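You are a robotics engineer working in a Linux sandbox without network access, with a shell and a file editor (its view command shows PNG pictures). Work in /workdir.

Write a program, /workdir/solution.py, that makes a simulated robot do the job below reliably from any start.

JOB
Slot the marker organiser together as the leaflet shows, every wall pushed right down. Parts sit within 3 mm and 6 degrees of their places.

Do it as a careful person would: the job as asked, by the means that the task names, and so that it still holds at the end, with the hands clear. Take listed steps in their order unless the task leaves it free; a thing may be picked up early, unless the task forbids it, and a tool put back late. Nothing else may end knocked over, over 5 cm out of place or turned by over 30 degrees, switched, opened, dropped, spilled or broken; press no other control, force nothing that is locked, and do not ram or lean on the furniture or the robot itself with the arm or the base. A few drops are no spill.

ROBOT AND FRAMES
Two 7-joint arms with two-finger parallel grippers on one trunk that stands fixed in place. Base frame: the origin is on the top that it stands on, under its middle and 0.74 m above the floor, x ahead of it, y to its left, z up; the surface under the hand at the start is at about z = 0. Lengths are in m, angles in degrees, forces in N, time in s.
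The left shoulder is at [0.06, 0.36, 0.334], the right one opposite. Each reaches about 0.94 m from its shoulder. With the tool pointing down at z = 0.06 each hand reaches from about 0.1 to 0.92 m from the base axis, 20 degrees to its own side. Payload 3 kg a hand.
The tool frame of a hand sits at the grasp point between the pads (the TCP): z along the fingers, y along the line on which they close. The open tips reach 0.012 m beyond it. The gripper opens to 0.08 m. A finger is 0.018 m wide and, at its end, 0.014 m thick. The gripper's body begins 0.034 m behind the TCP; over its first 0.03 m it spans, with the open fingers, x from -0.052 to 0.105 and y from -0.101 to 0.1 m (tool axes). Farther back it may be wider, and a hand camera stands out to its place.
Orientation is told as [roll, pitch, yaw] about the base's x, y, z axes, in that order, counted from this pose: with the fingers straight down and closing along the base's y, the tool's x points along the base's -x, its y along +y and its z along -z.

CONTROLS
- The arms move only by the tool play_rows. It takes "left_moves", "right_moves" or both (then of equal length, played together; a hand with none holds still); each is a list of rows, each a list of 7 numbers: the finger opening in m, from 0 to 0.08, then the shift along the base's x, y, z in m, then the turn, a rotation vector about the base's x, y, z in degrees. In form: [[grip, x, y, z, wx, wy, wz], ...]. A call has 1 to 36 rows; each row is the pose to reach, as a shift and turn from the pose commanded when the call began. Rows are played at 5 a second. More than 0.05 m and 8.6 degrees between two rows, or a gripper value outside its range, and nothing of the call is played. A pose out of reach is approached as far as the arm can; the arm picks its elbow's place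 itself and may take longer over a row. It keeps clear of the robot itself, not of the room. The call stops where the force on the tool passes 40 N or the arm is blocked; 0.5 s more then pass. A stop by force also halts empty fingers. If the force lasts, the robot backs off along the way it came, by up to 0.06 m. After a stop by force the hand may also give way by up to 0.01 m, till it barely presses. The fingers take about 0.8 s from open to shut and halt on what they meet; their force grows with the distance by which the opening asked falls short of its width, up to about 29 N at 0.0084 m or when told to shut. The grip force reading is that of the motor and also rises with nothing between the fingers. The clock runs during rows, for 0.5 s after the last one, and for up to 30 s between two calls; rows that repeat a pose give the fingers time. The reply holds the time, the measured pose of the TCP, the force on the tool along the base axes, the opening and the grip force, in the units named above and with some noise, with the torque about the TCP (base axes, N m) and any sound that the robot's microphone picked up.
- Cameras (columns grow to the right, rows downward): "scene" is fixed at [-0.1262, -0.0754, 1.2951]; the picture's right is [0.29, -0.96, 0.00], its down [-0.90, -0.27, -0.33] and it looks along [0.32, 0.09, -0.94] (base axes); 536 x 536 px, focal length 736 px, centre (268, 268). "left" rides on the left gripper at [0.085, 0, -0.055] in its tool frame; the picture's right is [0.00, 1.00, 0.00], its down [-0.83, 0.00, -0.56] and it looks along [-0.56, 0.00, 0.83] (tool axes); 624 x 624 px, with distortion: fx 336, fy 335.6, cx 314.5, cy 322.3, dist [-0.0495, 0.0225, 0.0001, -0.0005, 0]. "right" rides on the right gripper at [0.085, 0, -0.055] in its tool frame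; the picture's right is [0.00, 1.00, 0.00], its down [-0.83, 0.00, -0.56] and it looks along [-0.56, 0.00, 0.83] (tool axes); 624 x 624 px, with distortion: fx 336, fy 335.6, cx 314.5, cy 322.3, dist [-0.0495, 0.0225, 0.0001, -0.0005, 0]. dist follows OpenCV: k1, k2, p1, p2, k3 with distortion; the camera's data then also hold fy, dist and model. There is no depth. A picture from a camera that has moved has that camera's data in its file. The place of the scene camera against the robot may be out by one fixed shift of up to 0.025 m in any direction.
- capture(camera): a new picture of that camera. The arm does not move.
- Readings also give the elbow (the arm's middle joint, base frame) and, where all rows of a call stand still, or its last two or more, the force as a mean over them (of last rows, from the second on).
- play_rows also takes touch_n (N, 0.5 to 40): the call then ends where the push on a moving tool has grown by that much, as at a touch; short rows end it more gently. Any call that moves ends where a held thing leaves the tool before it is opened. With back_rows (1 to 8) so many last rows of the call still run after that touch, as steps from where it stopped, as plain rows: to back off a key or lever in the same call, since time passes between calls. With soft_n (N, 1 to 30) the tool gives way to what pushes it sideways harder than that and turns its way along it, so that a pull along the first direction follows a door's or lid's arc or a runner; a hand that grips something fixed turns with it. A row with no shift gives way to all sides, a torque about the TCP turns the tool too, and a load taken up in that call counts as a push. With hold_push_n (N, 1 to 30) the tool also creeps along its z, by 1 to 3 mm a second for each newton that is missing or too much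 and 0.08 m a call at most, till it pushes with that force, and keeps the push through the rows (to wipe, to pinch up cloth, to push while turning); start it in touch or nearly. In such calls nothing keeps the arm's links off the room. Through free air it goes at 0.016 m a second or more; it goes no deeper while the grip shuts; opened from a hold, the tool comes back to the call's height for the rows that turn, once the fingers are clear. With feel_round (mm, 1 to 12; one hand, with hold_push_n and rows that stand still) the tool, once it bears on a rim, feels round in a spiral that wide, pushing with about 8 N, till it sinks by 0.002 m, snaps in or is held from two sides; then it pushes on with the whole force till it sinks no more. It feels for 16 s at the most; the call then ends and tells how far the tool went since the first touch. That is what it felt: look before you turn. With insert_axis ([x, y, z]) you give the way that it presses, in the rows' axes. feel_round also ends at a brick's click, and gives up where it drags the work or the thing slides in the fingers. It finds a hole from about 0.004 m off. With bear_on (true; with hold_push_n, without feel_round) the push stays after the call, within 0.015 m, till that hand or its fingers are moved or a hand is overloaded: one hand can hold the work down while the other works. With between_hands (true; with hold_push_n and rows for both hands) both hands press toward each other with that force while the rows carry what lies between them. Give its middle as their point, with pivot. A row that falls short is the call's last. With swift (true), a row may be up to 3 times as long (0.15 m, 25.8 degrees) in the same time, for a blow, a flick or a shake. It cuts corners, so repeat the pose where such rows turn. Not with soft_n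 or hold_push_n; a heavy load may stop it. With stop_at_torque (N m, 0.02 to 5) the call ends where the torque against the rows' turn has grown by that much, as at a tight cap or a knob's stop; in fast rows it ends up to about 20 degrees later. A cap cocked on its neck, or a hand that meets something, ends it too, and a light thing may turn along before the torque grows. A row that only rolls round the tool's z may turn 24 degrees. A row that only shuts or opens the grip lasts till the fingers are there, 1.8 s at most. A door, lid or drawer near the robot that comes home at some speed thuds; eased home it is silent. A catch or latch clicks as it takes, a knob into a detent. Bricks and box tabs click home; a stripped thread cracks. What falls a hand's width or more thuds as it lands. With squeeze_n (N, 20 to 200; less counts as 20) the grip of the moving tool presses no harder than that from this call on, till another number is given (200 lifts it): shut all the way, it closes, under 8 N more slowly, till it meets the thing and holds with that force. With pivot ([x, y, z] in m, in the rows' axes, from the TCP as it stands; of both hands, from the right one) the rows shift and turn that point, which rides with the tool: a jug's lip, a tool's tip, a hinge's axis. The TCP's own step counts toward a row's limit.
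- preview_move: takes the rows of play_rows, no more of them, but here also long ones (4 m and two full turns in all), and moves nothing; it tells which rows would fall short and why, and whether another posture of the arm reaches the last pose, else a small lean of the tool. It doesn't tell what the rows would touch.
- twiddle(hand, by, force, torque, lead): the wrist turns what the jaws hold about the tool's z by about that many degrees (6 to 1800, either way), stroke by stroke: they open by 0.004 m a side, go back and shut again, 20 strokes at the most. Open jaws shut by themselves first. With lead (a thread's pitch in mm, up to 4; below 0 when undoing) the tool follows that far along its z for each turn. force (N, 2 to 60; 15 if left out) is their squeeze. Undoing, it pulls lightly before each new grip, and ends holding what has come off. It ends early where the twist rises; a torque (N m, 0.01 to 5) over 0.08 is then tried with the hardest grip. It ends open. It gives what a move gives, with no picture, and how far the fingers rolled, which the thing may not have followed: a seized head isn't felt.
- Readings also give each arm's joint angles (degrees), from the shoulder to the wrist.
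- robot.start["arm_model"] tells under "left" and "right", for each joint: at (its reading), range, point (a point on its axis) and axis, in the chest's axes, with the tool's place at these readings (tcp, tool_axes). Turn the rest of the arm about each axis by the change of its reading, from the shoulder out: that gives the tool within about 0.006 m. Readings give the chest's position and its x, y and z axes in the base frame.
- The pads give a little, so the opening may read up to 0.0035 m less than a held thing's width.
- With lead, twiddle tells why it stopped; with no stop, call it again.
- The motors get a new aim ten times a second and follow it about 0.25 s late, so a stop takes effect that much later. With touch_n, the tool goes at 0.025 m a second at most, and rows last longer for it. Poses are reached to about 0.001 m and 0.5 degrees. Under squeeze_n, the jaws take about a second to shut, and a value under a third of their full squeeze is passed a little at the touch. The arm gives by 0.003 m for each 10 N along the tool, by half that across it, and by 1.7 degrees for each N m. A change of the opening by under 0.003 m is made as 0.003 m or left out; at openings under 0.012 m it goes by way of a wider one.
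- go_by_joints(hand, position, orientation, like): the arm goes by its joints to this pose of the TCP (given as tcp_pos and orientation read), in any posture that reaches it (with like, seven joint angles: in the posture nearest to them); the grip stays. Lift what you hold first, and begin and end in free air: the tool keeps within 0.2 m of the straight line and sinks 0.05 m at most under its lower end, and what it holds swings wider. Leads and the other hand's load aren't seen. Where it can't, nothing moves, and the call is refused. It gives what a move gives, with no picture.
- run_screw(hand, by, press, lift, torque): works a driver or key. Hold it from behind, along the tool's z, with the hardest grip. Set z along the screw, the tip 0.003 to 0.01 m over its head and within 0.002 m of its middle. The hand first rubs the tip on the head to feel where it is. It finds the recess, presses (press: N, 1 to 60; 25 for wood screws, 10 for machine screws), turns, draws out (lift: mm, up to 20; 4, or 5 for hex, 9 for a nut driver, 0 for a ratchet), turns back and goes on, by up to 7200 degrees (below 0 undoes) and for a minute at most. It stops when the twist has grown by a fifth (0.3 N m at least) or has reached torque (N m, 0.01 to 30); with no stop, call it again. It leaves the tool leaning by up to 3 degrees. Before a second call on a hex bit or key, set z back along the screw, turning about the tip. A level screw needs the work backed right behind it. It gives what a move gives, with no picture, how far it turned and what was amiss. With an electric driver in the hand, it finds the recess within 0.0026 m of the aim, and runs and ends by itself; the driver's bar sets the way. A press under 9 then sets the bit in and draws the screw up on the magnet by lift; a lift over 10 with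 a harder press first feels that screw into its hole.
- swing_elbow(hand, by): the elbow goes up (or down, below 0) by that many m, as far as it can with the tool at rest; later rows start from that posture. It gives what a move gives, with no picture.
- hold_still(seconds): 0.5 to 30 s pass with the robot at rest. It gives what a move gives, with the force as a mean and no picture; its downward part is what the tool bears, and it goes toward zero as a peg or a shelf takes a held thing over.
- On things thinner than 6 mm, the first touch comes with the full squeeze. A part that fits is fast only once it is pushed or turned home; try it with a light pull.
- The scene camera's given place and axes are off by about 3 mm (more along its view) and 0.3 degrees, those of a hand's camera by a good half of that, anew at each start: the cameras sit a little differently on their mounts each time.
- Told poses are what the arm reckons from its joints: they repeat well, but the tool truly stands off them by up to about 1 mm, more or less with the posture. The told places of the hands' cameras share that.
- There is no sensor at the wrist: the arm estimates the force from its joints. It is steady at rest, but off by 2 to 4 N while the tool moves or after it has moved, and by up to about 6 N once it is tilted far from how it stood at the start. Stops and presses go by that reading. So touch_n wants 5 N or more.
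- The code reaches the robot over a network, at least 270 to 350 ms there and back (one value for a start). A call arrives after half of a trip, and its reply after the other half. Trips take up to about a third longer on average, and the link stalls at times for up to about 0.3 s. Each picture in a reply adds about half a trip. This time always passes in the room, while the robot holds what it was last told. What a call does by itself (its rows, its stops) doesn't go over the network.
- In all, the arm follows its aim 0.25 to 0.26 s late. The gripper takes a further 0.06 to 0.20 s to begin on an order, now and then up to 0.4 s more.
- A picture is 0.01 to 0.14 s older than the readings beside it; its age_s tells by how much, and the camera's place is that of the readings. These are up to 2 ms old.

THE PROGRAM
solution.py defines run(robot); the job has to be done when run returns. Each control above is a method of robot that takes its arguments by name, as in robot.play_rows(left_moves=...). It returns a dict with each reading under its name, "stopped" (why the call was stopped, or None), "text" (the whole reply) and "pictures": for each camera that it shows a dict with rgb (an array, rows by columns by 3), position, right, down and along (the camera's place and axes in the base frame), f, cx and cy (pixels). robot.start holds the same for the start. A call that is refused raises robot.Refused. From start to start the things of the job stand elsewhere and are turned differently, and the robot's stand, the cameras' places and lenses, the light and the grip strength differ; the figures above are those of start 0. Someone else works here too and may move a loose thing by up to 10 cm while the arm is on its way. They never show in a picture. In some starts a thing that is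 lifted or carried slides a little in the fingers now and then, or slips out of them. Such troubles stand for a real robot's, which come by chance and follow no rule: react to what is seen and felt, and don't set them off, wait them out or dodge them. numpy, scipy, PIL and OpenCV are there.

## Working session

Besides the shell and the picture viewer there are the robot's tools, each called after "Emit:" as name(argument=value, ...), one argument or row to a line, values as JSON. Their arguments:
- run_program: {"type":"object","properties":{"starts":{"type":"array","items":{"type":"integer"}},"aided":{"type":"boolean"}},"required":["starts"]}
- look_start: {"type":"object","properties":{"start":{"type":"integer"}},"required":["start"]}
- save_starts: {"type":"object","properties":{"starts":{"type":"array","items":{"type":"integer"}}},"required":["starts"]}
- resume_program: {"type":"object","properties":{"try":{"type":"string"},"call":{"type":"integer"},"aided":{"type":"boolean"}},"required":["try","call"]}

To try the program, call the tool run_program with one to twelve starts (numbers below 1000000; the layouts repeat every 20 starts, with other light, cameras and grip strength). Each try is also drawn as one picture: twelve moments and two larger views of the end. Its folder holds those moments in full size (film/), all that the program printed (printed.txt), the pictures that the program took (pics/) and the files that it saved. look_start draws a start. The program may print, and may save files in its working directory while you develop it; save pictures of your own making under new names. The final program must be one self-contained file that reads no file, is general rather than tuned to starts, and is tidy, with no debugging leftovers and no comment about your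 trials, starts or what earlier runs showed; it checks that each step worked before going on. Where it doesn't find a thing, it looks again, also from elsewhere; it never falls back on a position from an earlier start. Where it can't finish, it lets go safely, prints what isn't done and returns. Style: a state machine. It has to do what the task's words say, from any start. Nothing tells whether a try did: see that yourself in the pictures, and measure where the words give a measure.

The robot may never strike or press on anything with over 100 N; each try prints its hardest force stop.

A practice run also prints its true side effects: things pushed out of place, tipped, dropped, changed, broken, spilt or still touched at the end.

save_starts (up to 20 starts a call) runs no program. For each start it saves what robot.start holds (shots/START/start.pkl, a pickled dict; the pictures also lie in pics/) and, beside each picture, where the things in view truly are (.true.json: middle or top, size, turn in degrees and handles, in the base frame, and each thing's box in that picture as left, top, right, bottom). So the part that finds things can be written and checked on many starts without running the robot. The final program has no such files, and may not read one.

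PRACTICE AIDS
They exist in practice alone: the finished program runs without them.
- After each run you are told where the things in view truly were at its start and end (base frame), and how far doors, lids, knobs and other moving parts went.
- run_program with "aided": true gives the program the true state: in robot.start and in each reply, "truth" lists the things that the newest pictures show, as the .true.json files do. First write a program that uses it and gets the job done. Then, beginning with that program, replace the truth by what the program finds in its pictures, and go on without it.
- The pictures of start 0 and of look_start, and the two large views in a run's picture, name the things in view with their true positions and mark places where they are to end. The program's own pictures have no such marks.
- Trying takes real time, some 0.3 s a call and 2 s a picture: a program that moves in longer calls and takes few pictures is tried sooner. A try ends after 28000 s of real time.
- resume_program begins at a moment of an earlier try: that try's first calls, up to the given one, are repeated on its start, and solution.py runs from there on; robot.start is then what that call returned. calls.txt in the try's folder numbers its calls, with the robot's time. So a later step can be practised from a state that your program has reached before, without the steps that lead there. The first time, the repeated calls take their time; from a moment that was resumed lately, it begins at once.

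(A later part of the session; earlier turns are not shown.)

```bash
cd /workdir; ls; wc -l src/*.py; cat mk.sh; cat devrun.py
```

```text
aid1.py
aid2.py
aid3.py
aid4.py
aided1.py
aided2.py
aidlib.py
ckpt.py
dev.py
devrun.py
exp1.py
exp2.py
exp3.py
lib0.py
lib1.py
mk.sh
my
pics
runs
shots
solution.py
src
src_bak_0940
src_bak_1320
src_bak_1900
start0
tools.py
  137 src/a_geo.py
   51 src/b_kit.py
  221 src/c_vis.py
  257 src/d_arm.py
  142 src/e_world.py
  337 src/f_find.py
  190 src/g_crew.py
  170 src/h_plan.py
  448 src/i_job.py
 1953 total
#!/bin/sh
# mk.sh [checkpoint] [stop condition in name,n,trail]
cd /workdir; cat src/*.py devrun.py > solution.py
[ -n "$1" ] && echo "RESUME='/workdir/$1'" >> solution.py
[ -n "$2" ] && echo "STOP=lambda name,n,trail: $2" >> solution.py
python3 -m pyflakes solution.py 2>/dev/null | head; python3 -c "import ast;ast.parse(open('solution.py').read())"


# ---- development only
import pickle,io,os,sys,time,traceback
RESUME=STOP=None; DROP=0
Wall.last_seen=None; Hand.troubles=property(lambda s:s.__dict__.setdefault("_t",[]),lambda s,v:None)
def s6(v): return str(np.r_[v[:3]/MM,v[3:]/DEG].round(1).tolist()).replace(' ','')
def log(*a):
    with open('log.txt','a') as o: print(*a,file=o)
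class Counter:
    def __init__(s,robot,n=0): s.robot,s.n,s.start,s.truth=robot,n,robot.start,None
    def __getattr__(s,name):
        f=getattr(s.robot,name)
        if not callable(f) or name=='Refused': return f
        def call(**k):
            s.n+=1; r=f(**k)
            if r.get('truth'): s.truth=r['truth']
            side=[x[:-6] for x in k if x.endswith('_moves')]
            if name=='capture':
                pic=dict(r['pictures'][k['camera']]); pic['png']=cv2.imencode('.png',pic.pop('rgb'))[1]
                pickle.dump({'pic':pic,'truth':r.get('truth'),'side':k['camera'],'reply':{a:b for a,b in s.last.items() if a not in('pictures','arm_model')}},open(f'p{s.n:03d}.pkl','wb')); log(s.n,'cap',k['camera'])
            elif name=='preview_move': log(s.n,'preview',side,r['text'][:260])
            else:
                s.last=r; h=side[0] if side else k.get('hand','left')
                log(s.n,h[0],name if not side else len(k[h+'_moves']),f"t={r.get('clock')}",r[h+'_tcp_pos'],r[h+'_orientation'],'F',r[h+'_force'],'M',r[h+'_moment'],'w',r[h+'_gripper_width'],np.round(r[h+'_joint angles']).astype(int).tolist(),r.get('stopped') or '',r.get('sound',''))
            return r
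        return call
def checkpoint(robot,name,obj):
    G=globals()
    class P(pickle.Pickler):
        def persistent_id(s,o):
            if o is robot: return 'robot'
            if isinstance(o,type) and G.get(o.__name__) is o and o.__name__!='Rotation': return o.__name__
        def reducer_override(s,o):
            if isinstance(o,Prism) and o.field is not None: return Prism,((o.outline/MM).tolist(),o.low[1]/MM,o.high[1]/MM)
            return NotImplemented
    with open(f'ck_{robot.n:03d}_{name}.ck','wb') as f: P(f).dump(obj)
def restore(robot,path):
    G=globals()
    class U(pickle.Unpickler):
        def persistent_load(s,i): return robot if i=='robot' else G[i]
    return U(open(path,'rb')).load()
_measure=measure
_look=Hand.look
def look(s):
    v=_look(s); v.n=s.rig.robot.n; return v
Hand.look=look
def measure(bench,views,held=None,doubtful=()):
    checkpoint(JOB.crew.robot,'m',(JOB,[v.n for v in views],held))
    try: _measure(bench,views,held,doubtful)
    finally:
        log('   measure',s6(between(np.eye(4),bench.base.pose)),' '.join(w.name[:1]+s6(between(w.seat,w.local)) for w in bench.built[1:]),'sup',round(support(bench.built+[bench.label],views,bench.things)[0],2),*(('held',s6(between(bench.base.pose@held.seat,held.pose)),round(support([held],views,bench.things)[0],2)) if held else ()))
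_bring=Job.bring
def bring(s):
    hand,wall,_=s.plan
    if DROP and not getattr(wall,'dropped',False):
        wall.dropped=True
        rng=np.random.default_rng([int(abs(x)*1e6) for x in wall.pose[:3,3]])
        if rng.random()<DROP:
            goal=s.tool_at(0.115); path=hand.path([*s.crew.overpass(hand,goal),goal],0.02); k=int(rng.choice([2,3,3,4,4,5,5,6,7]))
            rows=hand.rows(hand.pose,path[:k+3])
            for r in rows[hand.side+'_moves'][k:]: r[0]=0.009
            s.crew.readings=s.crew.robot.play_rows(**rows); hand.set_grip(0); raise Trouble(f'DROP{k}')
    return _bring(s)
Job.bring=bring
def run(robot):
    global JOB
    if RESUME:
        n,name=os.path.basename(RESUME)[3:-3].split('_',1); robot=Counter(robot,int(n)); job=restore(robot,RESUME); job.crew.readings=robot.start; state=getattr(job,name)
    else: robot=Counter(robot); job=Job(robot); state=job.survey
    robot.last=robot.start; trail=''; JOB=job
    while state:
        name=state.__name__; checkpoint(robot,name,job); t0=time.process_time()
        p=job.plan
        if STOP and STOP(name,robot.n,trail): break
        log('==',name,robot.n,*((p.hand.side,p.wall.name,s6(between(np.eye(4),p.grasp.pose@DOWN))) if name=='pick' else ()))
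        if name=='pick': trail+=f' {p.hand.side[0].upper()}{p.wall.name[0]}'+('*' if p.wall.host else '')
        elif name=='press': trail+=f' press-{p.hand.side[0].upper()}{p.wall.name[0]}'
        elif name not in('choose','bring','insert','survey','thread','seat','straighten','enter','steady','lap','let_go'): trail+=' '+name
        try: state=state()
        except (Trouble,robot.Refused) as t:
            trail+=f' [{robot.n} {name}: {str(t)[:70]}]'; log('!!',t); state=job.recover
        except Exception: print(traceback.format_exc()[-900:]); break
        log('   cpu',round(time.process_time()-t0,1))
    print(trail)
```

```bash
cd /workdir; cat src/a_geo.py src/b_kit.py src/c_vis.py
```

```text
import collections
import contextlib
import functools
import itertools

import cv2
import numpy as np
from scipy.spatial.transform import Rotation

MM = 0.001
DEG = np.pi / 180
X, Y, Z = np.eye(3)
RNG = np.random.default_rng(0)


def frame(position=(0, 0, 0), roll=0.0, pitch=0.0, yaw=0.0):
    """A 4 x 4 pose from a position and turns about x, y and z in degrees."""
    pose = np.eye(4)
    pose[:3, :3] = Rotation.from_euler("xyz", [roll, pitch, yaw], degrees=True).as_matrix()
    pose[:3, 3] = position
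    return pose


def nudge(step):
    """A 4 x 4 pose from a shift and a rotation vector in radians."""
    pose = np.eye(4)
    pose[:3, :3] = Rotation.from_rotvec(step[3:]).as_matrix()
    pose[:3, 3] = step[:3]
    return pose


def between(first, second):
    """The shift and rotation vector from one pose to another, in the first one's axes."""
    pose = inv(first) @ second
    return np.r_[pose[:3, 3], Rotation.from_matrix(pose[:3, :3]).as_rotvec()]


def inv(pose):
    out = np.eye(4)
    out[:3, :3] = pose[:3, :3].T
    out[:3, 3] = -pose[:3, :3].T @ pose[:3, 3]
    return out


def carry(pose, points):
    return np.asarray(points) @ pose[:3, :3].T + pose[:3, 3]


def unit(vectors):
    return vectors / (np.linalg.norm(vectors, axis=-1, keepdims=True) + 1e-12)


def spread(shift_mm, turn_deg):
    """Standard deviations of a pose: three shifts and three turns."""
    return np.r_[np.ones(3) * shift_mm * MM, np.ones(3) * turn_deg * DEG]


class Prism:
    """A solid whose outline (anticlockwise, in mm) lies in its x-z plane and is drawn out along y."""

    CELL = 0.25 * MM
    RIM = 12 * MM

    def __init__(self, outline, y_from, y_to):
        self.outline = np.array(outline, float) * MM
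        (x0, z0), (x1, z1) = self.outline.min(0), self.outline.max(0)
        self.low, self.high = np.array([x0, y_from * MM, z0]), np.array([x1, y_to * MM, z1])
        self.field = None
        if len(outline) > 4:
            size = np.ceil(((self.high - self.low)[[2, 0]] + 2 * self.RIM) / self.CELL).astype(int)
            solid = np.zeros(size, np.uint8)
            corners = (self.outline - [x0, z0] + self.RIM) / self.CELL
            cv2.fillPoly(solid, [np.round(corners * 16).astype(np.int32)], 1, shift=4)
            self.field = self.CELL * (cv2.distanceTransform(1 - solid, cv2.DIST_L2, 5)
                                      - cv2.distanceTransform(solid, cv2.DIST_L2, 5) + 1.0 * solid)
        self.edges = self.edge_points()

    @classmethod
    def box(cls, xs, ys, zs):
        return cls([(xs[0], zs[0]), (xs[1], zs[0]), (xs[1], zs[1]), (xs[0], zs[1])], *ys)

    def distance(self, points):
        """Roughly how far points are from the solid; below zero inside it."""
        gaps = np.maximum(self.low - points, points - self.high)
        far = np.linalg.norm(np.maximum(gaps, 0), axis=-1) + np.minimum(gaps.max(-1), 0)
        if self.field is None:
            return far
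        cell = np.round((points - self.low + self.RIM) / self.CELL).astype(int)
        flat = self.field[np.clip(cell[..., 2], 0, self.field.shape[0] - 1),
                          np.clip(cell[..., 0], 0, self.field.shape[1] - 1)]
        return np.maximum(far, np.where(flat > 0, np.hypot(flat, np.maximum(gaps[..., 1], 0)), flat))

    def blocks(self, points, eye, margin):
        """Which of the points the solid, grown by a margin, hides from the eye."""
        rays = eye - points
        rays = np.where(np.abs(rays) < 1e-9, 1e-9, rays)
        a, b = (self.low - margin - points) / rays, (self.high + margin - points) / rays
        enter, leave = np.maximum(np.minimum(a, b).max(1), 0), np.minimum(np.maximum(a, b).min(1), 1)
        hit = enter < leave
        if self.field is not None and hit.any():
            share = enter[hit, None] + (leave - enter)[hit, None] * np.linspace(0.03, 0.97, 12)
            probes = points[hit, None] + share[..., None] * rays[hit, None]
            hit[hit] = (self.distance(probes) < margin).any(1)
        return hit

    def skin(self, pitch):
        """Points all over the bounding box's faces."""
        axes = [np.linspace(a, b, max(2, int(np.ceil((b - a) / pitch)) + 1)) for a, b in zip(self.low, self.high)]
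        points = np.stack(np.meshgrid(*axes), -1).reshape(-1, 3)
        return points[((points == self.low) | (points == self.high)).any(1)]

    def inside(self, pitch, margin=0.0):
        """Points on the mid-plane, at least a margin within the outline."""
        xs, zs = (np.arange(self.low[i] + pitch / 2, self.high[i], pitch) for i in (0, 2))
        points = np.stack(np.meshgrid(xs, [(self.low[1] + self.high[1]) / 2], zs), -1).reshape(-1, 3)
        return points[self.distance(points) < -margin]

    def edge_points(self, pitch=3 * MM):
        """Rows of point, tangent and the two faces' normals, spread along every convex edge."""
        rows = []

        def add(start, end, first, second):
            length = np.linalg.norm(end - start)
            count = max(1, int(length / pitch))
            if length > 3.5 * MM:
                for share in (np.arange(count) + 1) / (count + 1):
                    rows.append([start + share * (end - start), (end - start) / length, first, second])

        corners = np.insert(self.outline, 1, 0, axis=1)
        sides = unit(np.roll(corners, -1, 0) - corners)
        normals = np.cross(Y, sides)
        for i, corner in enumerate(corners):
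            for y, face in ((self.low[1], -Y), (self.high[1], Y)):
                add(corner + y * Y, corners[(i + 1) % len(corners)] + y * Y, normals[i], face)
            if normals[i - 1] @ sides[i] < 0:
                add(corner + self.low[1] * Y, corner + self.high[1] * Y, normals[i - 1], normals[i])
        return np.array(rows)


# ---------------------------------------------------------------- the kit, in mm

GROOVES = {"blue": 60, "red": 20, "orange": -20, "yellow": -60}
HEIGHTS = {"blue": 91, "red": 77, "orange": 63, "yellow": 49}
SLOTS = (0, 36, -36, 72, -72)
BOARD = (310, 640)
BASE_HEIGHT, GROOVE_DEPTH, MAT, RAIL_HEIGHT = 20, 8, 9, 14
LAP = 21 * MM  # how far a cross wall's foot reaches down over the long walls


def slot(middle, edge, end):
    """The corners of a slot with a chamfered mouth, cut from one edge of an outline."""
    way = np.sign(end - edge)
    side = [(4.4, edge), (2.4, edge + 2 * way), (2.4, end)]
    return [(middle - way * x, z) for x, z in side] + [(middle + way * x, z) for x, z in side[::-1]]


def long_wall(height):
    top = [corner for x in sorted(SLOTS, reverse=True) for corner in slot(x, height, 29)]
    return Prism([(-84, 0.2), (84, 0.2), (85, 1), (85, height - 1.5), (83.5, height), *top,
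                  (-83.5, height), (-85, height - 1.5), (-85, 1)], -2, 2)


def cross_wall():
    """Its tall end is at +x."""
    foot = [corner for x in sorted(GROOVES.values()) for corner in slot(x, 0.2, 21)]
    return Prism([(-73.5, 0.2), *foot, (73.5, 0.2), (75, 1.5), (75, 87), (71, 87),
                  (-73, 37.8), (-75, 35.7), (-75, 1.5)], -2, 2)


def base_plate():
    """Its label is at -x, and its grooves run along y."""
    return Prism.box((-82, 82), (-96.2, 96.2), (0, BASE_HEIGHT - 0.4))


def label_sheet():
    return Prism.box((-79.6, -66.4), (-35.1, 35.1), (BASE_HEIGHT, BASE_HEIGHT + 0.3))


def finger_solids():
    """Boxes round the finger on the +y side of a shut hand, in its tool frame."""
    return [Prism.box((-9, 9), (0, 14), (-8, 12)), Prism.box((-10, 10), (3, 21), (-16, -8)),
            Prism.box((-11, 11), (7, 27), (-25, -16)), Prism.box((-12, 12), (8, 32), (-34, -25))]


def body_solids():
    """Boxes round a hand's body, connector, camera and wrist, in its tool frame."""
    return [Prism.box((-30, 30), (-101, 101), (-110, -34)), Prism.box((-53, -30), (-40, 40), (-80, -35)),
            Prism.box((30, 106), (-20, 20), (-90, -42)), Prism.box((-55, 55), (-55, 55), (-290, -105))]


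# ---------------------------------------------------------------- seeing

PAINTS = {
    "blue": [(40, 58, 165), (60, 82, 185)],
    "red": [(130, 34, 33), (150, 60, 60)],
    "orange": [(145, 72, 25), (160, 90, 42)],
    "yellow": [(135, 120, 33), (150, 135, 52)],
    "birch": [(100, 84, 55), (100, 87, 62)],
    "walnut": [(94, 69, 46), (100, 77, 55), (100, 83, 66)],
    "mat": [(43, 52, 49)],
    "white": [(100, 101, 100), (92, 100, 108)],
}
DAYLIGHT = np.array([1.07, 1, 0.9])


def likeness(rgb):
    """For each paint, from 0 to 1: how well colours pass for it, compared with the other paints."""
    hue = unit(rgb + 1)
    misses = {name: 2 - 2 * (hue @ unit(np.array(shades, np.float32)).T).max(-1) for name, shades in PAINTS.items()}
    least = np.min(list(misses.values()), 0)
    return {name: np.exp((least - miss) / (2 * 0.05 ** 2)) for name, miss in misses.items()}


class Thing:
    """Something with a pose that pictures can correct. With a host, it rides on that."""

    def __init__(self, name, pose, shape=None, paint=None, host=None):
        self.name, self.local, self.shape, self.paint, self.host = name, pose, shape, paint, host

    @property
    def pose(self):
        return self.local if self.host is None else self.host.pose @ self.local

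    def points(self):
        return np.vstack([self.shape.edges[:, 0], self.shape.inside(4 * MM)])

    def put(self, pose, host=None):
        self.host, self.local = host, pose if host is None else inv(host.pose) @ pose


class View:
    """One picture of a hand camera."""

    def __init__(self, picture, mount, tint):
        self.picture, self.mount = picture, mount
        self.told = np.eye(4)
        self.told[:3] = np.transpose([picture[key] for key in ("right", "down", "along", "position")])
        u, _, vt = np.linalg.svd(self.told[:3, :3])
        self.told[:3, :3] = u @ vt
        self.slack = Thing("slack", np.eye(4))
        self.rgb = cv2.GaussianBlur(np.float32(picture["rgb"] * tint), (0, 0), 0.6)
        self.screens = []

    @property
    def eye(self):
        return self.told @ self.slack.pose @ self.mount.pose

    def shares(self):
        """Each paint's share of each pixel."""
        likes = {paint: like ** 4 for paint, like in likeness(self.rgb).items()}
        total = sum(likes.values())
        return {paint: (like / total).astype(np.float16) for paint, like in likes.items()}

    def project(self, points):
        """Pixel positions of points; those that are not in the picture are flagged."""
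        local = carry(inv(self.eye), points)
        depth = np.maximum(local[..., 2], 1e-3)
        x, y = local[..., 0] / depth, local[..., 1] / depth
        r2 = np.minimum(x * x + y * y, 4)
        k1, k2, p1, p2, k3 = self.picture.get("dist", np.zeros(5))
        radial = 1 + r2 * (k1 + r2 * (k2 + r2 * k3))
        u = self.picture["cx"] + self.picture["f"] * (x * radial + 2 * p1 * x * y + p2 * (r2 + 2 * x * x))
        v = self.picture["cy"] + self.picture.get("fy", self.picture["f"]) * (
            y * radial + p1 * (r2 + 2 * y * y) + 2 * p2 * x * y)
        rows, columns = self.rgb.shape[:2]
        return np.stack([u, v], -1), (depth > 0.01) & (u > 3) & (u < columns - 4) & (v > 3) & (v < rows - 4)

    def hidden(self, points, things):
        """Which points are hidden by the hands or by the given things."""
        eye = self.eye[:3, 3]
        lifted = points + 1.0 * MM * unit(eye - points)
        hidden = np.zeros(len(points), bool)
        solids = [(pose, shape, 1.5 * MM) for pose, shape in self.screens]
        for pose, shape, margin in solids + [(thing.pose, thing.shape, -0.1 * MM) for thing in things]:
            back = inv(pose)
            if shape.distance(carry(back, eye)) > 3 * MM:
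                hidden |= shape.blocks(carry(back, lifted), carry(back, eye), margin)
        return hidden


def lookup(image, pixels):
    flat = pixels.reshape(len(pixels), -1, 2).astype(np.float32)
    values = cv2.remap(image, flat, None, cv2.INTER_LINEAR, borderMode=cv2.BORDER_REPLICATE)
    return values.reshape(pixels.shape[:-1] + image.shape[2:])


class Outline:
    """The visible edge points of a thing in a view, each with the picture's edges near it."""

    def __init__(self, thing, view, scene, reach):
        self.thing, self.view, self.reach = thing, view, reach
        edges, turn = thing.shape.edges, thing.pose[:3, :3]
        points, eye = carry(thing.pose, edges[:, 0]), view.eye
        facing = np.einsum("nkj,nj->nk", edges[:, 2:] @ turn.T, unit(eye[:3, 3] - points)) > 0
        across = (np.abs(edges[:, 1, 1]) > 0.9) & (thing.shape.field is not None)
        keep = view.project(points)[1] & facing.any(1) & (across | ~facing.all(1))
        keep[keep] = ~view.hidden(points[keep], scene)
        self.count = int(keep.sum())
        if not self.count:
            return
        edges, points, across, crease = edges[keep], points[keep], across[keep], facing[keep].all(1)
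        self.points = points
        self.pixels = view.project(points)[0]
        slopes = np.stack([view.project(points + 1e-5 * axis)[0] - self.pixels for axis in (X, Y, Z)], -1) / 1e-5
        along = np.einsum("nij,nj->ni", slopes, edges[:, 1] @ turn.T)
        tangent = unit(along)
        self.normal = tangent[:, ::-1] * [1, -1]
        gain = np.einsum("ni,nij->nj", self.normal, slopes)
        outward, darker = (edges[:, 2] + edges[:, 3]) @ turn.T, (edges[:, 2] - edges[:, 3]) @ turn.T
        outward[crease] = -darker[crease] * darker[crease, 2:]
        sign = np.sign((gain * outward).sum(1) + 1e-12)[:, None]
        self.normal, self.gain = self.normal * sign, gain * sign
        length = np.linalg.norm(along, axis=1) * MM
        self.trust = np.where(across, np.clip(2 * length - 2, 0, 5), np.minimum(length, 1))
        self.find_edges(tangent, across)

    def find_edges(self, tangent, across):
        """Edges where the thing's paint ends. Across a wall's rim, a step into the shade counts as well."""
        steps = np.arange(-self.reach - 3, self.reach + 3.1, 0.5)
        line = self.pixels[:, None] + steps[:, None] * self.normal[:, None]
        profile = np.mean([lookup(self.view.rgb, line + k * tangent[:, None]) for k in (-1.5, 0, 1.5)], 0)
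        slope = (profile[:, 6:-2] - profile[:, 2:-6]) / 2
        inside, outside = (likeness(part)[self.thing.paint] for part in (profile[:, :-8], profile[:, 8:]))
        shade = slope @ unit(np.array(PAINTS[self.thing.paint][0]))
        plain = ~across[:, None] | (shade > 0)
        strength = np.sqrt(np.maximum((slope ** 2).sum(-1) - 0.85 * plain * shade ** 2, 0))
        before, here, after = strength[:, :-2], strength[:, 1:-1], strength[:, 2:]
        weight = (here > before) * (here >= after) * here ** 2 / (here ** 2 + 1.5 ** 2)
        weight *= (inside * (1 - 0.7 * plain * outside))[:, 1:-1]
        place = steps[5:-5] + 0.25 * (before - after) / np.minimum(before - 2 * here + after, -1e-6)
        best = np.argsort(-weight, 1)[:, :3 + self.reach // 6]
        self.offsets = np.take_along_axis(place, best, 1)
        self.weights = np.take_along_axis(weight, best, 1)

    def table(self, shifts, blur):
        """Like match, for many sets of shifts at once, without the distances."""
        grid = np.arange(-self.reach - 6, self.reach + 6.1, 0.5)
        fits = (self.weights[:, None] * np.exp(-0.5 * ((self.offsets[:, None] - grid[:, None]) / blur) ** 2)).max(-1)
        return fits[np.arange(self.count), np.clip(np.round((shifts - grid[0]) * 2), 0, len(grid) - 1).astype(int)]

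    def match(self, shifts, blur):
        """For shifts along the normals: how well each point meets an edge, and how far off that is."""
        misses = self.offsets - shifts[..., None]
        fits = self.weights * np.exp(-0.5 * (misses / blur) ** 2)
        best = fits.argmax(-1)[..., None]
        return np.take_along_axis(fits, best, -1)[..., 0], np.take_along_axis(misses, best, -1)[..., 0]

    def slopes(self, variable):
        """How the points shift along their normals with a step of a pose, or None if they do not."""
        if variable in (self.thing, self.thing.host):
            pose, sign = variable.pose, 1
        elif variable in (self.view.mount, self.view.slack):
            pose, sign = self.view.eye, -1
        else:
            return None
        gain = sign * self.gain @ pose[:3, :3]
        return np.c_[gain, np.cross(carry(inv(pose), self.points), gain)]


def outlines(things, views, scene, reach):
    found = [Outline(thing, view, scene, reach) for thing in things for view in views]
    return [outline for outline in found if outline.count]


def search(variable, lines, sigma, pivot=(0, 0, 0)):
    """Shift a pose to where the outlines meet most edges, by sampling steps of shrinking size."""
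    basis = np.eye(6)
    basis[3:, :3] = np.cross(pivot, np.eye(3))
    basis *= sigma[:, None]
    slopes = [basis @ line.slopes(variable).T for line in lines]
    best = np.zeros((1, 6))
    for size, count, blur in ((1, 2500, 2.5), (0.25, 1200, 1.5), (0.08, 600, 1.0)):
        steps = best[np.arange(count) % len(best)] + RNG.normal(size=(count, 6)) * size
        steps[:len(best)] = best
        score = -0.5 * (steps ** 2).sum(1)
        for line, slope in zip(lines, slopes):
            score += line.table(steps @ slope, blur) @ line.trust
        best = steps[np.argsort(-score)[:12]]
    variable.local = variable.local @ nudge(best[0] @ basis)


def refine(things, views, scene, priors, reaches=(4, 3)):
    """Least squares on the matched edges. Priors map each free pose to its mean and standard deviations."""
    free = list(priors)
    stiffness = np.concatenate([priors[variable][1] ** -2.0 for variable in free])
    for reach in reaches:
        lines = outlines(things, views, scene, reach)
        slopes = [np.hstack([np.zeros((line.count, 6)) if line.slopes(v) is None else line.slopes(v) for v in free])
                  for line in lines]
        drift = np.concatenate([between(priors[variable][0], variable.local) for variable in free])
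        step = np.zeros(len(drift))
        for blur in reach * np.array([0.6, 0.45, 0.3, 0.25, 0.25]):
            normal, pull = np.diag(stiffness), -stiffness * (drift + step)
            for line, slope in zip(lines, slopes):
                weight, miss = line.match(slope @ step, blur)
                weighted = slope.T * weight * line.trust
                normal, pull = normal + weighted @ slope, pull + weighted @ miss
            step += np.linalg.solve(normal, pull)
        for i, variable in enumerate(free):
            variable.local = variable.local @ nudge(step[6 * i:6 * i + 6])


def support(things, views, scene):
    """The share of the visible edge points that lie on edges of the pictures, and their number."""
    lines = outlines(things, views, scene, 3)
    total = sum(line.trust.sum() for line in lines)
    return sum(line.match(np.zeros(line.count), 1.2)[0] @ line.trust for line in lines) / (total + 1e-6), total
```

```bash
cd /workdir; cat src/d_arm.py src/e_world.py
```

```text
# ---------------------------------------------------------------- moving

DOWN = np.diag([-1.0, 1, -1, 1])
CAMERA = np.array([0.085, 0, -0.055])
FLANGE = np.array([0, 0, -0.207])
UPPER_ARM, FOREARM, FOREARM_KINK, WRIST_OFFSET = 0.327, 0.393, 12 * DEG, 0.088
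REST_JOINTS = [-3, -27, 0, 108, 0, 98, -108]
GIVE = 0.3 * MM  # how far the arm gives along the tool, for each newton


class Trouble(Exception):
    """A step did not work out."""


def wrapped(angle):
    return (angle + 180) % 360 - 180


def tool_pose(position, yaw, lean=(0, 0)):
    """A tool pose from its yaw and from its lean, a rotation vector about x and y in degrees."""
    return nudge(np.r_[position, np.array(lean) * DEG, 0]) @ frame(yaw=yaw) @ DOWN


def shortest_turn(start, end):
    axis = np.cross(start, end)
    return unit(axis) * np.arctan2(np.linalg.norm(axis), start @ end)


def coordinates(pose):
    """Position, lean and yaw of a tool pose."""
    lean = shortest_turn(-Z, pose[:3, 2])
    upright = nudge(np.r_[0, 0, 0, -lean]) @ pose @ DOWN
    return np.r_[pose[:3, 3], lean[:2] / DEG, np.arctan2(upright[1, 0], upright[0, 0]) / DEG]


def from_coordinates(stop):
    return tool_pose(stop[:3], stop[5], stop[3:5])


def shifted(pose, shift):
    return frame(shift) @ pose


def raised(pose, level):
    return shifted(pose, Z * max(0, level - pose[2, 3]))


def backed(pose, distance):
    return pose @ frame(-Z * distance)


def viewpoint(target, azimuth, elevation, distance, aside=18, spin=0):
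    """The tool pose whose camera sees a target from a given side, clear of the fingers."""
    outward = frame(pitch=-elevation, yaw=azimuth)[:3, 0]
    pose = tool_pose((0, 0, 0), azimuth + 180 + spin)
    gaze = pose[:3, :3] @ [-np.sin(aside * DEG), 0, np.cos(aside * DEG)]
    pose = nudge(np.r_[0, 0, 0, shortest_turn(gaze, -outward)]) @ pose
    return shifted(pose, target + distance * outward - pose[:3, :3] @ CAMERA)


FINGER, BODY = finger_solids(), body_solids()
FINGER_SKIN = np.vstack([solid.skin(3.5 * MM) for solid in FINGER])
BODY_SKIN = np.vstack([solid.skin(pitch * MM) for solid, pitch in zip(BODY, (7, 9, 9, 20))])


def finger_poses(opening):
    return [frame((0, opening / 2, 0)), frame((0, -opening / 2, 0), yaw=180)]


def hand_solids(pose, opening):
    return [(pose, solid) for solid in BODY] + [(pose @ side, solid) for side in finger_poses(opening)
                                                for solid in FINGER]


@functools.lru_cache
def hand_points(opening):
    return np.vstack([BODY_SKIN] + [carry(side, FINGER_SKIN) for side in finger_poses(opening)])


class Hand:
    """One arm with its gripper and camera."""

    def __init__(self, rig, side):
        self.rig, self.side, self.other = rig, side, None
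        model = rig.robot.start["arm_model"][side]
        self.shoulder = np.add(model["point"][0], rig.robot.start["chest position"])
        self.outward = np.sign(self.shoulder[1])
        self.rest = tool_pose((0.45, 0.42 * self.outward, 0.58), -100 * self.outward)
        self.roll_middle = np.mean(model["range"][-1])
        self.mount, self.tint = Thing("mount", np.eye(4)), DAYLIGHT
        self.grip, self.calm = min(self.opening, 0.08), np.zeros(3)
        self.troubles = []

    def reading(self, name):
        return self.rig.readings[f"{self.side}_{name}"]

    @property
    def pose(self):
        return frame(self.reading("tcp_pos"), *self.reading("orientation")) @ DOWN

    @property
    def opening(self):
        return self.reading("gripper_width")

    @property
    def force(self):
        return self.reading("force") - self.calm

    def tare(self):
        """Note what the force reads while nothing pushes."""
        self.calm = np.array(self.reading("force"))

    def wrist_state(self, pose):
        """With the elbow up: the wrist's distance from the shoulder, its bend, and its roll from mid-range."""
        z, flange = pose[:3, 2], carry(pose, FLANGE) - self.shoulder
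        offset = ahead = unit(flange - z * (flange @ z))
        for _ in range(4):
            wrist = flange - WRIST_OFFSET * offset
            reach = np.linalg.norm(wrist)
            dip = np.arccos(min((reach ** 2 + FOREARM ** 2 - UPPER_ARM ** 2) / (2 * reach * FOREARM), 1)) + FOREARM_KINK
            forearm = unit(wrist) * np.cos(dip) - unit(Z * reach ** 2 - wrist * wrist[2]) * np.sin(dip)
            aligned = forearm @ z
            offset = unit(offset + unit(forearm - z * aligned + 0.3 * ahead * max(aligned, 0) ** 8))
        roll = -self.outward * np.arctan2(offset @ pose[:3, 1], -offset @ pose[:3, 0]) / DEG
        return reach, np.arccos(np.clip(aligned, -1, 1)) / DEG, wrapped(roll - self.roll_middle)

    def strain(self, pose):
        """How awkward a pose is for the arm. Below 1 it is within easy reach."""
        reach, bend, roll = self.wrist_state(pose)
        return max(abs(reach - 0.4625) / 0.2275, bend / 170, abs(roll) / 152)

    def distrust(self, pose):
        """A cost for a pose that is much like one at which the hand has met with trouble."""
        return sum(3 * np.exp(-np.sum((between(other, pose) / spread(35, 25)) ** 2)) for other in self.troubles)

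    def route(self, poses):
        """Coordinates from here through the poses, with each yaw on the side that the wrist can roll to."""
        def overturn(end):
            rolls = [self.wrist_state(from_coordinates(stop))[2] for stop in np.linspace(stops[-1], end, 8)]
            return max(np.abs(np.unwrap(rolls, period=360)).max(), 162)

        stops = [coordinates(self.pose)]
        for pose in poses:
            stop = coordinates(pose)
            turn = wrapped(stop[5] - stops[-1][5])
            ends = [np.r_[stop[:5], stops[-1][5] + change] for change in (turn, turn - 360 * np.sign(turn))]
            stops.append(min(ends, key=overturn) if abs(turn) > 30 else ends[0])
        return stops

    def path(self, poses, step=0.04, turn=8.0):
        """Tool poses about one step apart, from here through the poses, bowed out where they pass the shoulder."""
        stops, path = self.route(poses), []
        for start, end in zip(stops, stops[1:]):
            change = end - start
            angle = np.linalg.norm(change[3:5]) + abs(change[5])
            count = max(1, int(np.ceil(max(np.linalg.norm(change[:3]) / step, angle / turn))))
            nearest = min(0.32, *(np.linalg.norm(stop[:2] - self.shoulder[:2]) for stop in (start, end)))
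            for stop in np.linspace(start, end, count + 1)[1:]:
                arm = stop[:2] - self.shoulder[:2]
                stop[:2] += unit(arm) * np.clip(nearest - np.linalg.norm(arm), 0, 0.06)
                path.append(from_coordinates(stop))
        return path

    def rows(self, origin, path):
        turns = Rotation.from_matrix([pose[:3, :3] @ origin[:3, :3].T for pose in path]).as_rotvec(degrees=True)
        return {f"{self.side}_moves": [[float(self.grip), *map(float, pose[:3, 3] - origin[:3, 3]), *map(float, turn)]
                                       for pose, turn in zip(path, turns)]}

    def play(self, path, free=False, **options):
        """Play a path that starts at the measured pose. Gives the reason if it was stopped.

        In free air it is played in pieces, and the elbow is kept up in between."""
        origin = self.pose
        for piece in np.array_split(path, -(-len(path) // (12 if free else 36))):
            self.rig.readings = self.rig.robot.play_rows(**self.rows(origin, piece), **options)
            origin, stopped = piece[-1], self.rig.readings["stopped"]
            if stopped or not self.near(origin, 0.02, 8):
                break
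            if free:
                self.raise_elbow()
        return stopped

    def raise_elbow(self):
        """Undo the elbow's drift to the side, where the room's walls may be."""
        sideways = unit(np.cross(Z, carry(self.pose, FLANGE) - self.shoulder))
        if abs((self.reading("elbow") - self.shoulder) @ sideways) > 0.05:
            self.rig.readings = self.rig.robot.swing_elbow(hand=self.side, by=0.2)

    def near(self, pose, distance=5 * MM, angle=3):
        miss = between(self.pose, pose)
        return np.linalg.norm(miss[:3]) < distance and np.linalg.norm(miss[3:]) < angle * DEG

    def go(self, *poses, step=0.04, **options):
        """Move through the poses, and make sure that the hand arrived."""
        stopped = self.play(self.path(poses, step), **options)
        if not stopped and not self.near(poses[-1]) and self.near(poses[-1], 0.02, 8):
            stopped = self.play(self.path(poses[-1:], step), **options)
        if stopped or not self.near(poses[-1]):
            raise Trouble(stopped or f"the {self.side} hand fell short")

    def untwist(self):
        """At rest, take up the usual posture again."""
        if np.abs(np.subtract(self.reading("joint angles"), REST_JOINTS)).max() > 40:
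            self.rig.readings = self.rig.robot.go_by_joints(
                hand=self.side, position=self.reading("tcp_pos"), orientation=self.reading("orientation"),
                like=REST_JOINTS)

        self.grip = opening
        self.play([self.pose])

    def is_empty(self):
        """Whether the fingers, given time to close, have nothing between them."""
        self.rig.readings = self.rig.robot.hold_still(seconds=1.5)
        return self.opening < 2 * MM

    def reaches(self, *poses):
        preview = self.rig.robot.preview_move(**self.rows(self.pose, self.path(poses, 0.2, 40)))
        return "every row is in reach" in preview["text"]

    def lower(self, goal, stop, limit, wiggle=False):
        """Go straight down to a height over a goal, pushing with no more than a limit in N. Gives the height reached.

        The hand gives way to a push from the side. It wiggles if told to, and wherever it sticks."""
        trim, most = np.zeros(6), spread((2, 2, 0), 0.7)
        stuck, height = 0, self.pose[2, 3] - goal[2, 3]
        for _ in range(40):
            if height < stop + 1 * MM or stuck > 1:
                break
            pose, force = self.pose, self.force
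            error = np.r_[goal[:3, 3] - pose[:3, 3] + (force - force.clip(-4, 4)) * GIVE,
                          Rotation.from_matrix((goal @ inv(pose))[:3, :3]).as_rotvec()]
            step = np.clip(trim + 0.6 * error, -most, most) - trim
            trim += step
            pose = frame(pose[:3, 3]) @ nudge(step) @ frame(-pose[:3, 3]) @ pose
            drop = np.clip((limit - force[2]) * GIVE, 0, min(height - stop, 4.5 * MM))
            sways = [np.zeros(3)] * 2
            if wiggle or stuck:
                sways = [unit(pose[:3, axis] * [1, 1, 0]) * side * 1.2 * MM for axis in (1, 0) for side in (1, 1, -1, -1, 0)]
            stopped = self.play([shifted(pose, sway - Z * drop * (i + 1) / len(sways)) for i, sway in enumerate(sways)])
            if stopped:
                raise Trouble(stopped)
            before, height = height, self.pose[2, 3] - goal[2, 3]
            stuck = stuck + 1 if self.force[2] > limit - 4 and before - height < 0.7 * MM else 0
        return height

    def ease(self):
        """Stop pushing down."""
        if self.force[2] > 5:
            self.play([shifted(self.pose, Z * self.force[2] * 1.2 * GIVE)])

    def look(self):
        view = View(self.rig.robot.capture(camera=self.side)["pictures"][self.side], self.mount, self.tint)
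        view.screens = [solid for hand in self.rig.hands for solid in hand_solids(hand.pose, hand.opening)]
        return view


# ---------------------------------------------------------------- the bench and what stands on it

class Wall(Thing):
    """A wall of the kit. Its seat is where it belongs, in the base's frame."""

    def __init__(self, name, shape, paint, seat=None):
        super().__init__(name, None, shape, paint)
        self.seat, self.taken_from, self.last_seen = seat, None, None
        self.is_cross = paint == "birch"
        self.ways_round = [np.eye(4)] + [frame(yaw=180)] * (not self.is_cross)

    @property
    def is_in(self):
        """Whether it stands in the base, however high."""
        return isinstance(self.host, Thing)

    def height(self, x):
        """The height of the top edge at a place along the wall, slots aside."""
        if not self.is_cross:
            return self.shape.high[2]
        return np.interp(x, [-73 * MM, 71 * MM], [37.8 * MM, 87 * MM])

    @property
    def slope(self):
        return np.arctan2(self.height(0.01) - self.height(0), 0.01)

    @property
    def entry(self):
        """How high over its seat the foot first meets the groove or a slot."""
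        return (HEIGHTS["blue"] - GROOVE_DEPTH if self.is_cross else GROOVE_DEPTH) * MM

    @property
    def catch(self):
        """How high over its seat the foot may catch on the groove's edge or on the long walls."""
        return LAP if self.is_cross else GROOVE_DEPTH * MM

    def end_heights(self, base):
        """How far the two ends of the foot are over their places."""
        return carry(inv(base.pose @ self.seat) @ self.pose, [self.shape.low * X, self.shape.high * X])[:, 2]

    def lean(self, base):
        return between(base.pose @ self.seat, self.pose)[3]


class Bench:
    """What is known about the board, the base and the walls."""

    def __init__(self):
        self.base = Thing("base", None, base_plate(), "walnut")
        self.label = Thing("label", np.eye(4), label_sheet(), "white", self.base)
        floor = (BASE_HEIGHT - GROOVE_DEPTH) * MM
        self.long_walls = [Wall(name, long_wall(HEIGHTS[name]), name, frame((x * MM, 0, floor), yaw=90))
                           for name, x in GROOVES.items()]
        shape = cross_wall()
        self.cross_walls = [Wall("cross wall", shape, "birch") for _ in SLOTS]
        self.board = self.leaflet = None
        self.rails = []

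    @property
    def walls(self):
        return [wall for wall in self.long_walls + self.cross_walls if wall.local is not None]

    @property
    def built(self):
        return [self.base] + [wall for wall in self.walls if wall.is_in]

    @property
    def loose(self):
        return [wall for wall in self.walls if wall.host is None]

    @property
    def braced(self):
        """Until one cross wall is in, the long walls can tip in their grooves."""
        return any(wall.is_in for wall in self.cross_walls)

    @property
    def things(self):
        return ([] if self.base.local is None else [self.base]) + self.walls + self.rails

    def set_board(self, pose):
        """The leaflet leans back behind the board; that whole strip is kept clear."""
        depth, width = BOARD
        self.board = Thing("board", pose, Prism.box((-depth / 2, depth / 2), (-width / 2, width / 2), (-20, MAT)), "mat")
        self.leaflet = Thing("leaflet", pose @ frame((depth / 2 * MM, 0, 0)),
                             Prism([(15, 0), (240, 0), (240, 270), (200, 272), (158, 270)], -450, 450))

    def add_racks(self):
        """Two rails run square under each row of walls."""
        self.rails = []
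        for row, gauge in ((self.long_walls, 50), (self.cross_walls, 40)):
            poses = [wall.pose for wall in row if wall in self.loose]
            if poses:
                feet = carry(inv(poses[0]), [pose[:3, 3] for pose in poses]) / MM
                span = (feet[:, 1].min() - 15, feet[:, 1].max() + 15)
                self.rails += [Thing("rail", poses[0], Prism.box((x - 6, x + 6), span, (0, RAIL_HEIGHT)), "birch")
                               for x in np.median(feet[:, 0]) + np.array([-gauge, gauge])]

    def due(self):
        """The walls that can fill the leaflet's next place, with that place as their seat."""
        walls = [wall for wall in self.long_walls if not wall.is_in][:1]
        if not walls:
            walls = [wall for wall in self.cross_walls if not wall.is_in]
            taken = [round(wall.seat[1, 3] / MM) for wall in self.cross_walls if wall.is_in]
            for wall in walls:
                wall.seat = next(frame((0, y * MM, BASE_HEIGHT * MM)) for y in SLOTS if y not in taken)
        return walls

    def adopt(self, wall):
        """Count a wall as in the base if it stands in its own groove or slots, however high."""
        for pose in [wall.pose @ way for way in wall.ways_round]:
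            local = inv(self.base.pose) @ pose
            miss = np.abs(between(wall.seat, local))
            if (miss < np.r_[8 * MM, 4 * MM, wall.entry - 2 * MM, np.radians([14, 10, 4])]).all():
                wall.host, wall.local = self.base, local
        return wall.is_in

    def has_place_for(self, thing):
        """Whether a thing can be where it is thought to be: not in the board, in the leaflet or in another wall."""
        core = carry(thing.pose, thing.shape.inside(6 * MM))
        others = [(wall, 0.12) for wall in self.walls if thing not in (wall, self.base)] + [(self.leaflet, 0.5)]
        return clearance(carry(thing.pose, thing.points), [(self.board.pose, self.board.shape)]) > -4 * MM and all(
            np.mean(other.shape.distance(carry(inv(other.pose), core)) < 0.5 * MM) < share for other, share in others)

    def solids(self, *without):
        return [(thing.pose, thing.shape) for thing in self.things + [self.board, self.leaflet]
                if thing is not None and thing not in without]


def clearance(points, solids, enough=0.03, floor=0):
    """The least distance from points to the table top or any solid, up to a limit."""
    least = min(enough, points[:, 2].min() - floor)
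    low, high = points.min(0), points.max(0)
    for pose, shape in solids:
        middle = carry(pose, (shape.low + shape.high) / 2)
        reach = np.abs(pose[:3, :3]) @ (shape.high - shape.low) / 2 + enough
        if (middle + reach > low).all() and (middle - reach < high).all():
            close = points[(np.abs(points - middle) < reach).all(1)]
            if len(close):
                least = min(least, shape.distance(carry(inv(pose), close)).min())
    return least
```

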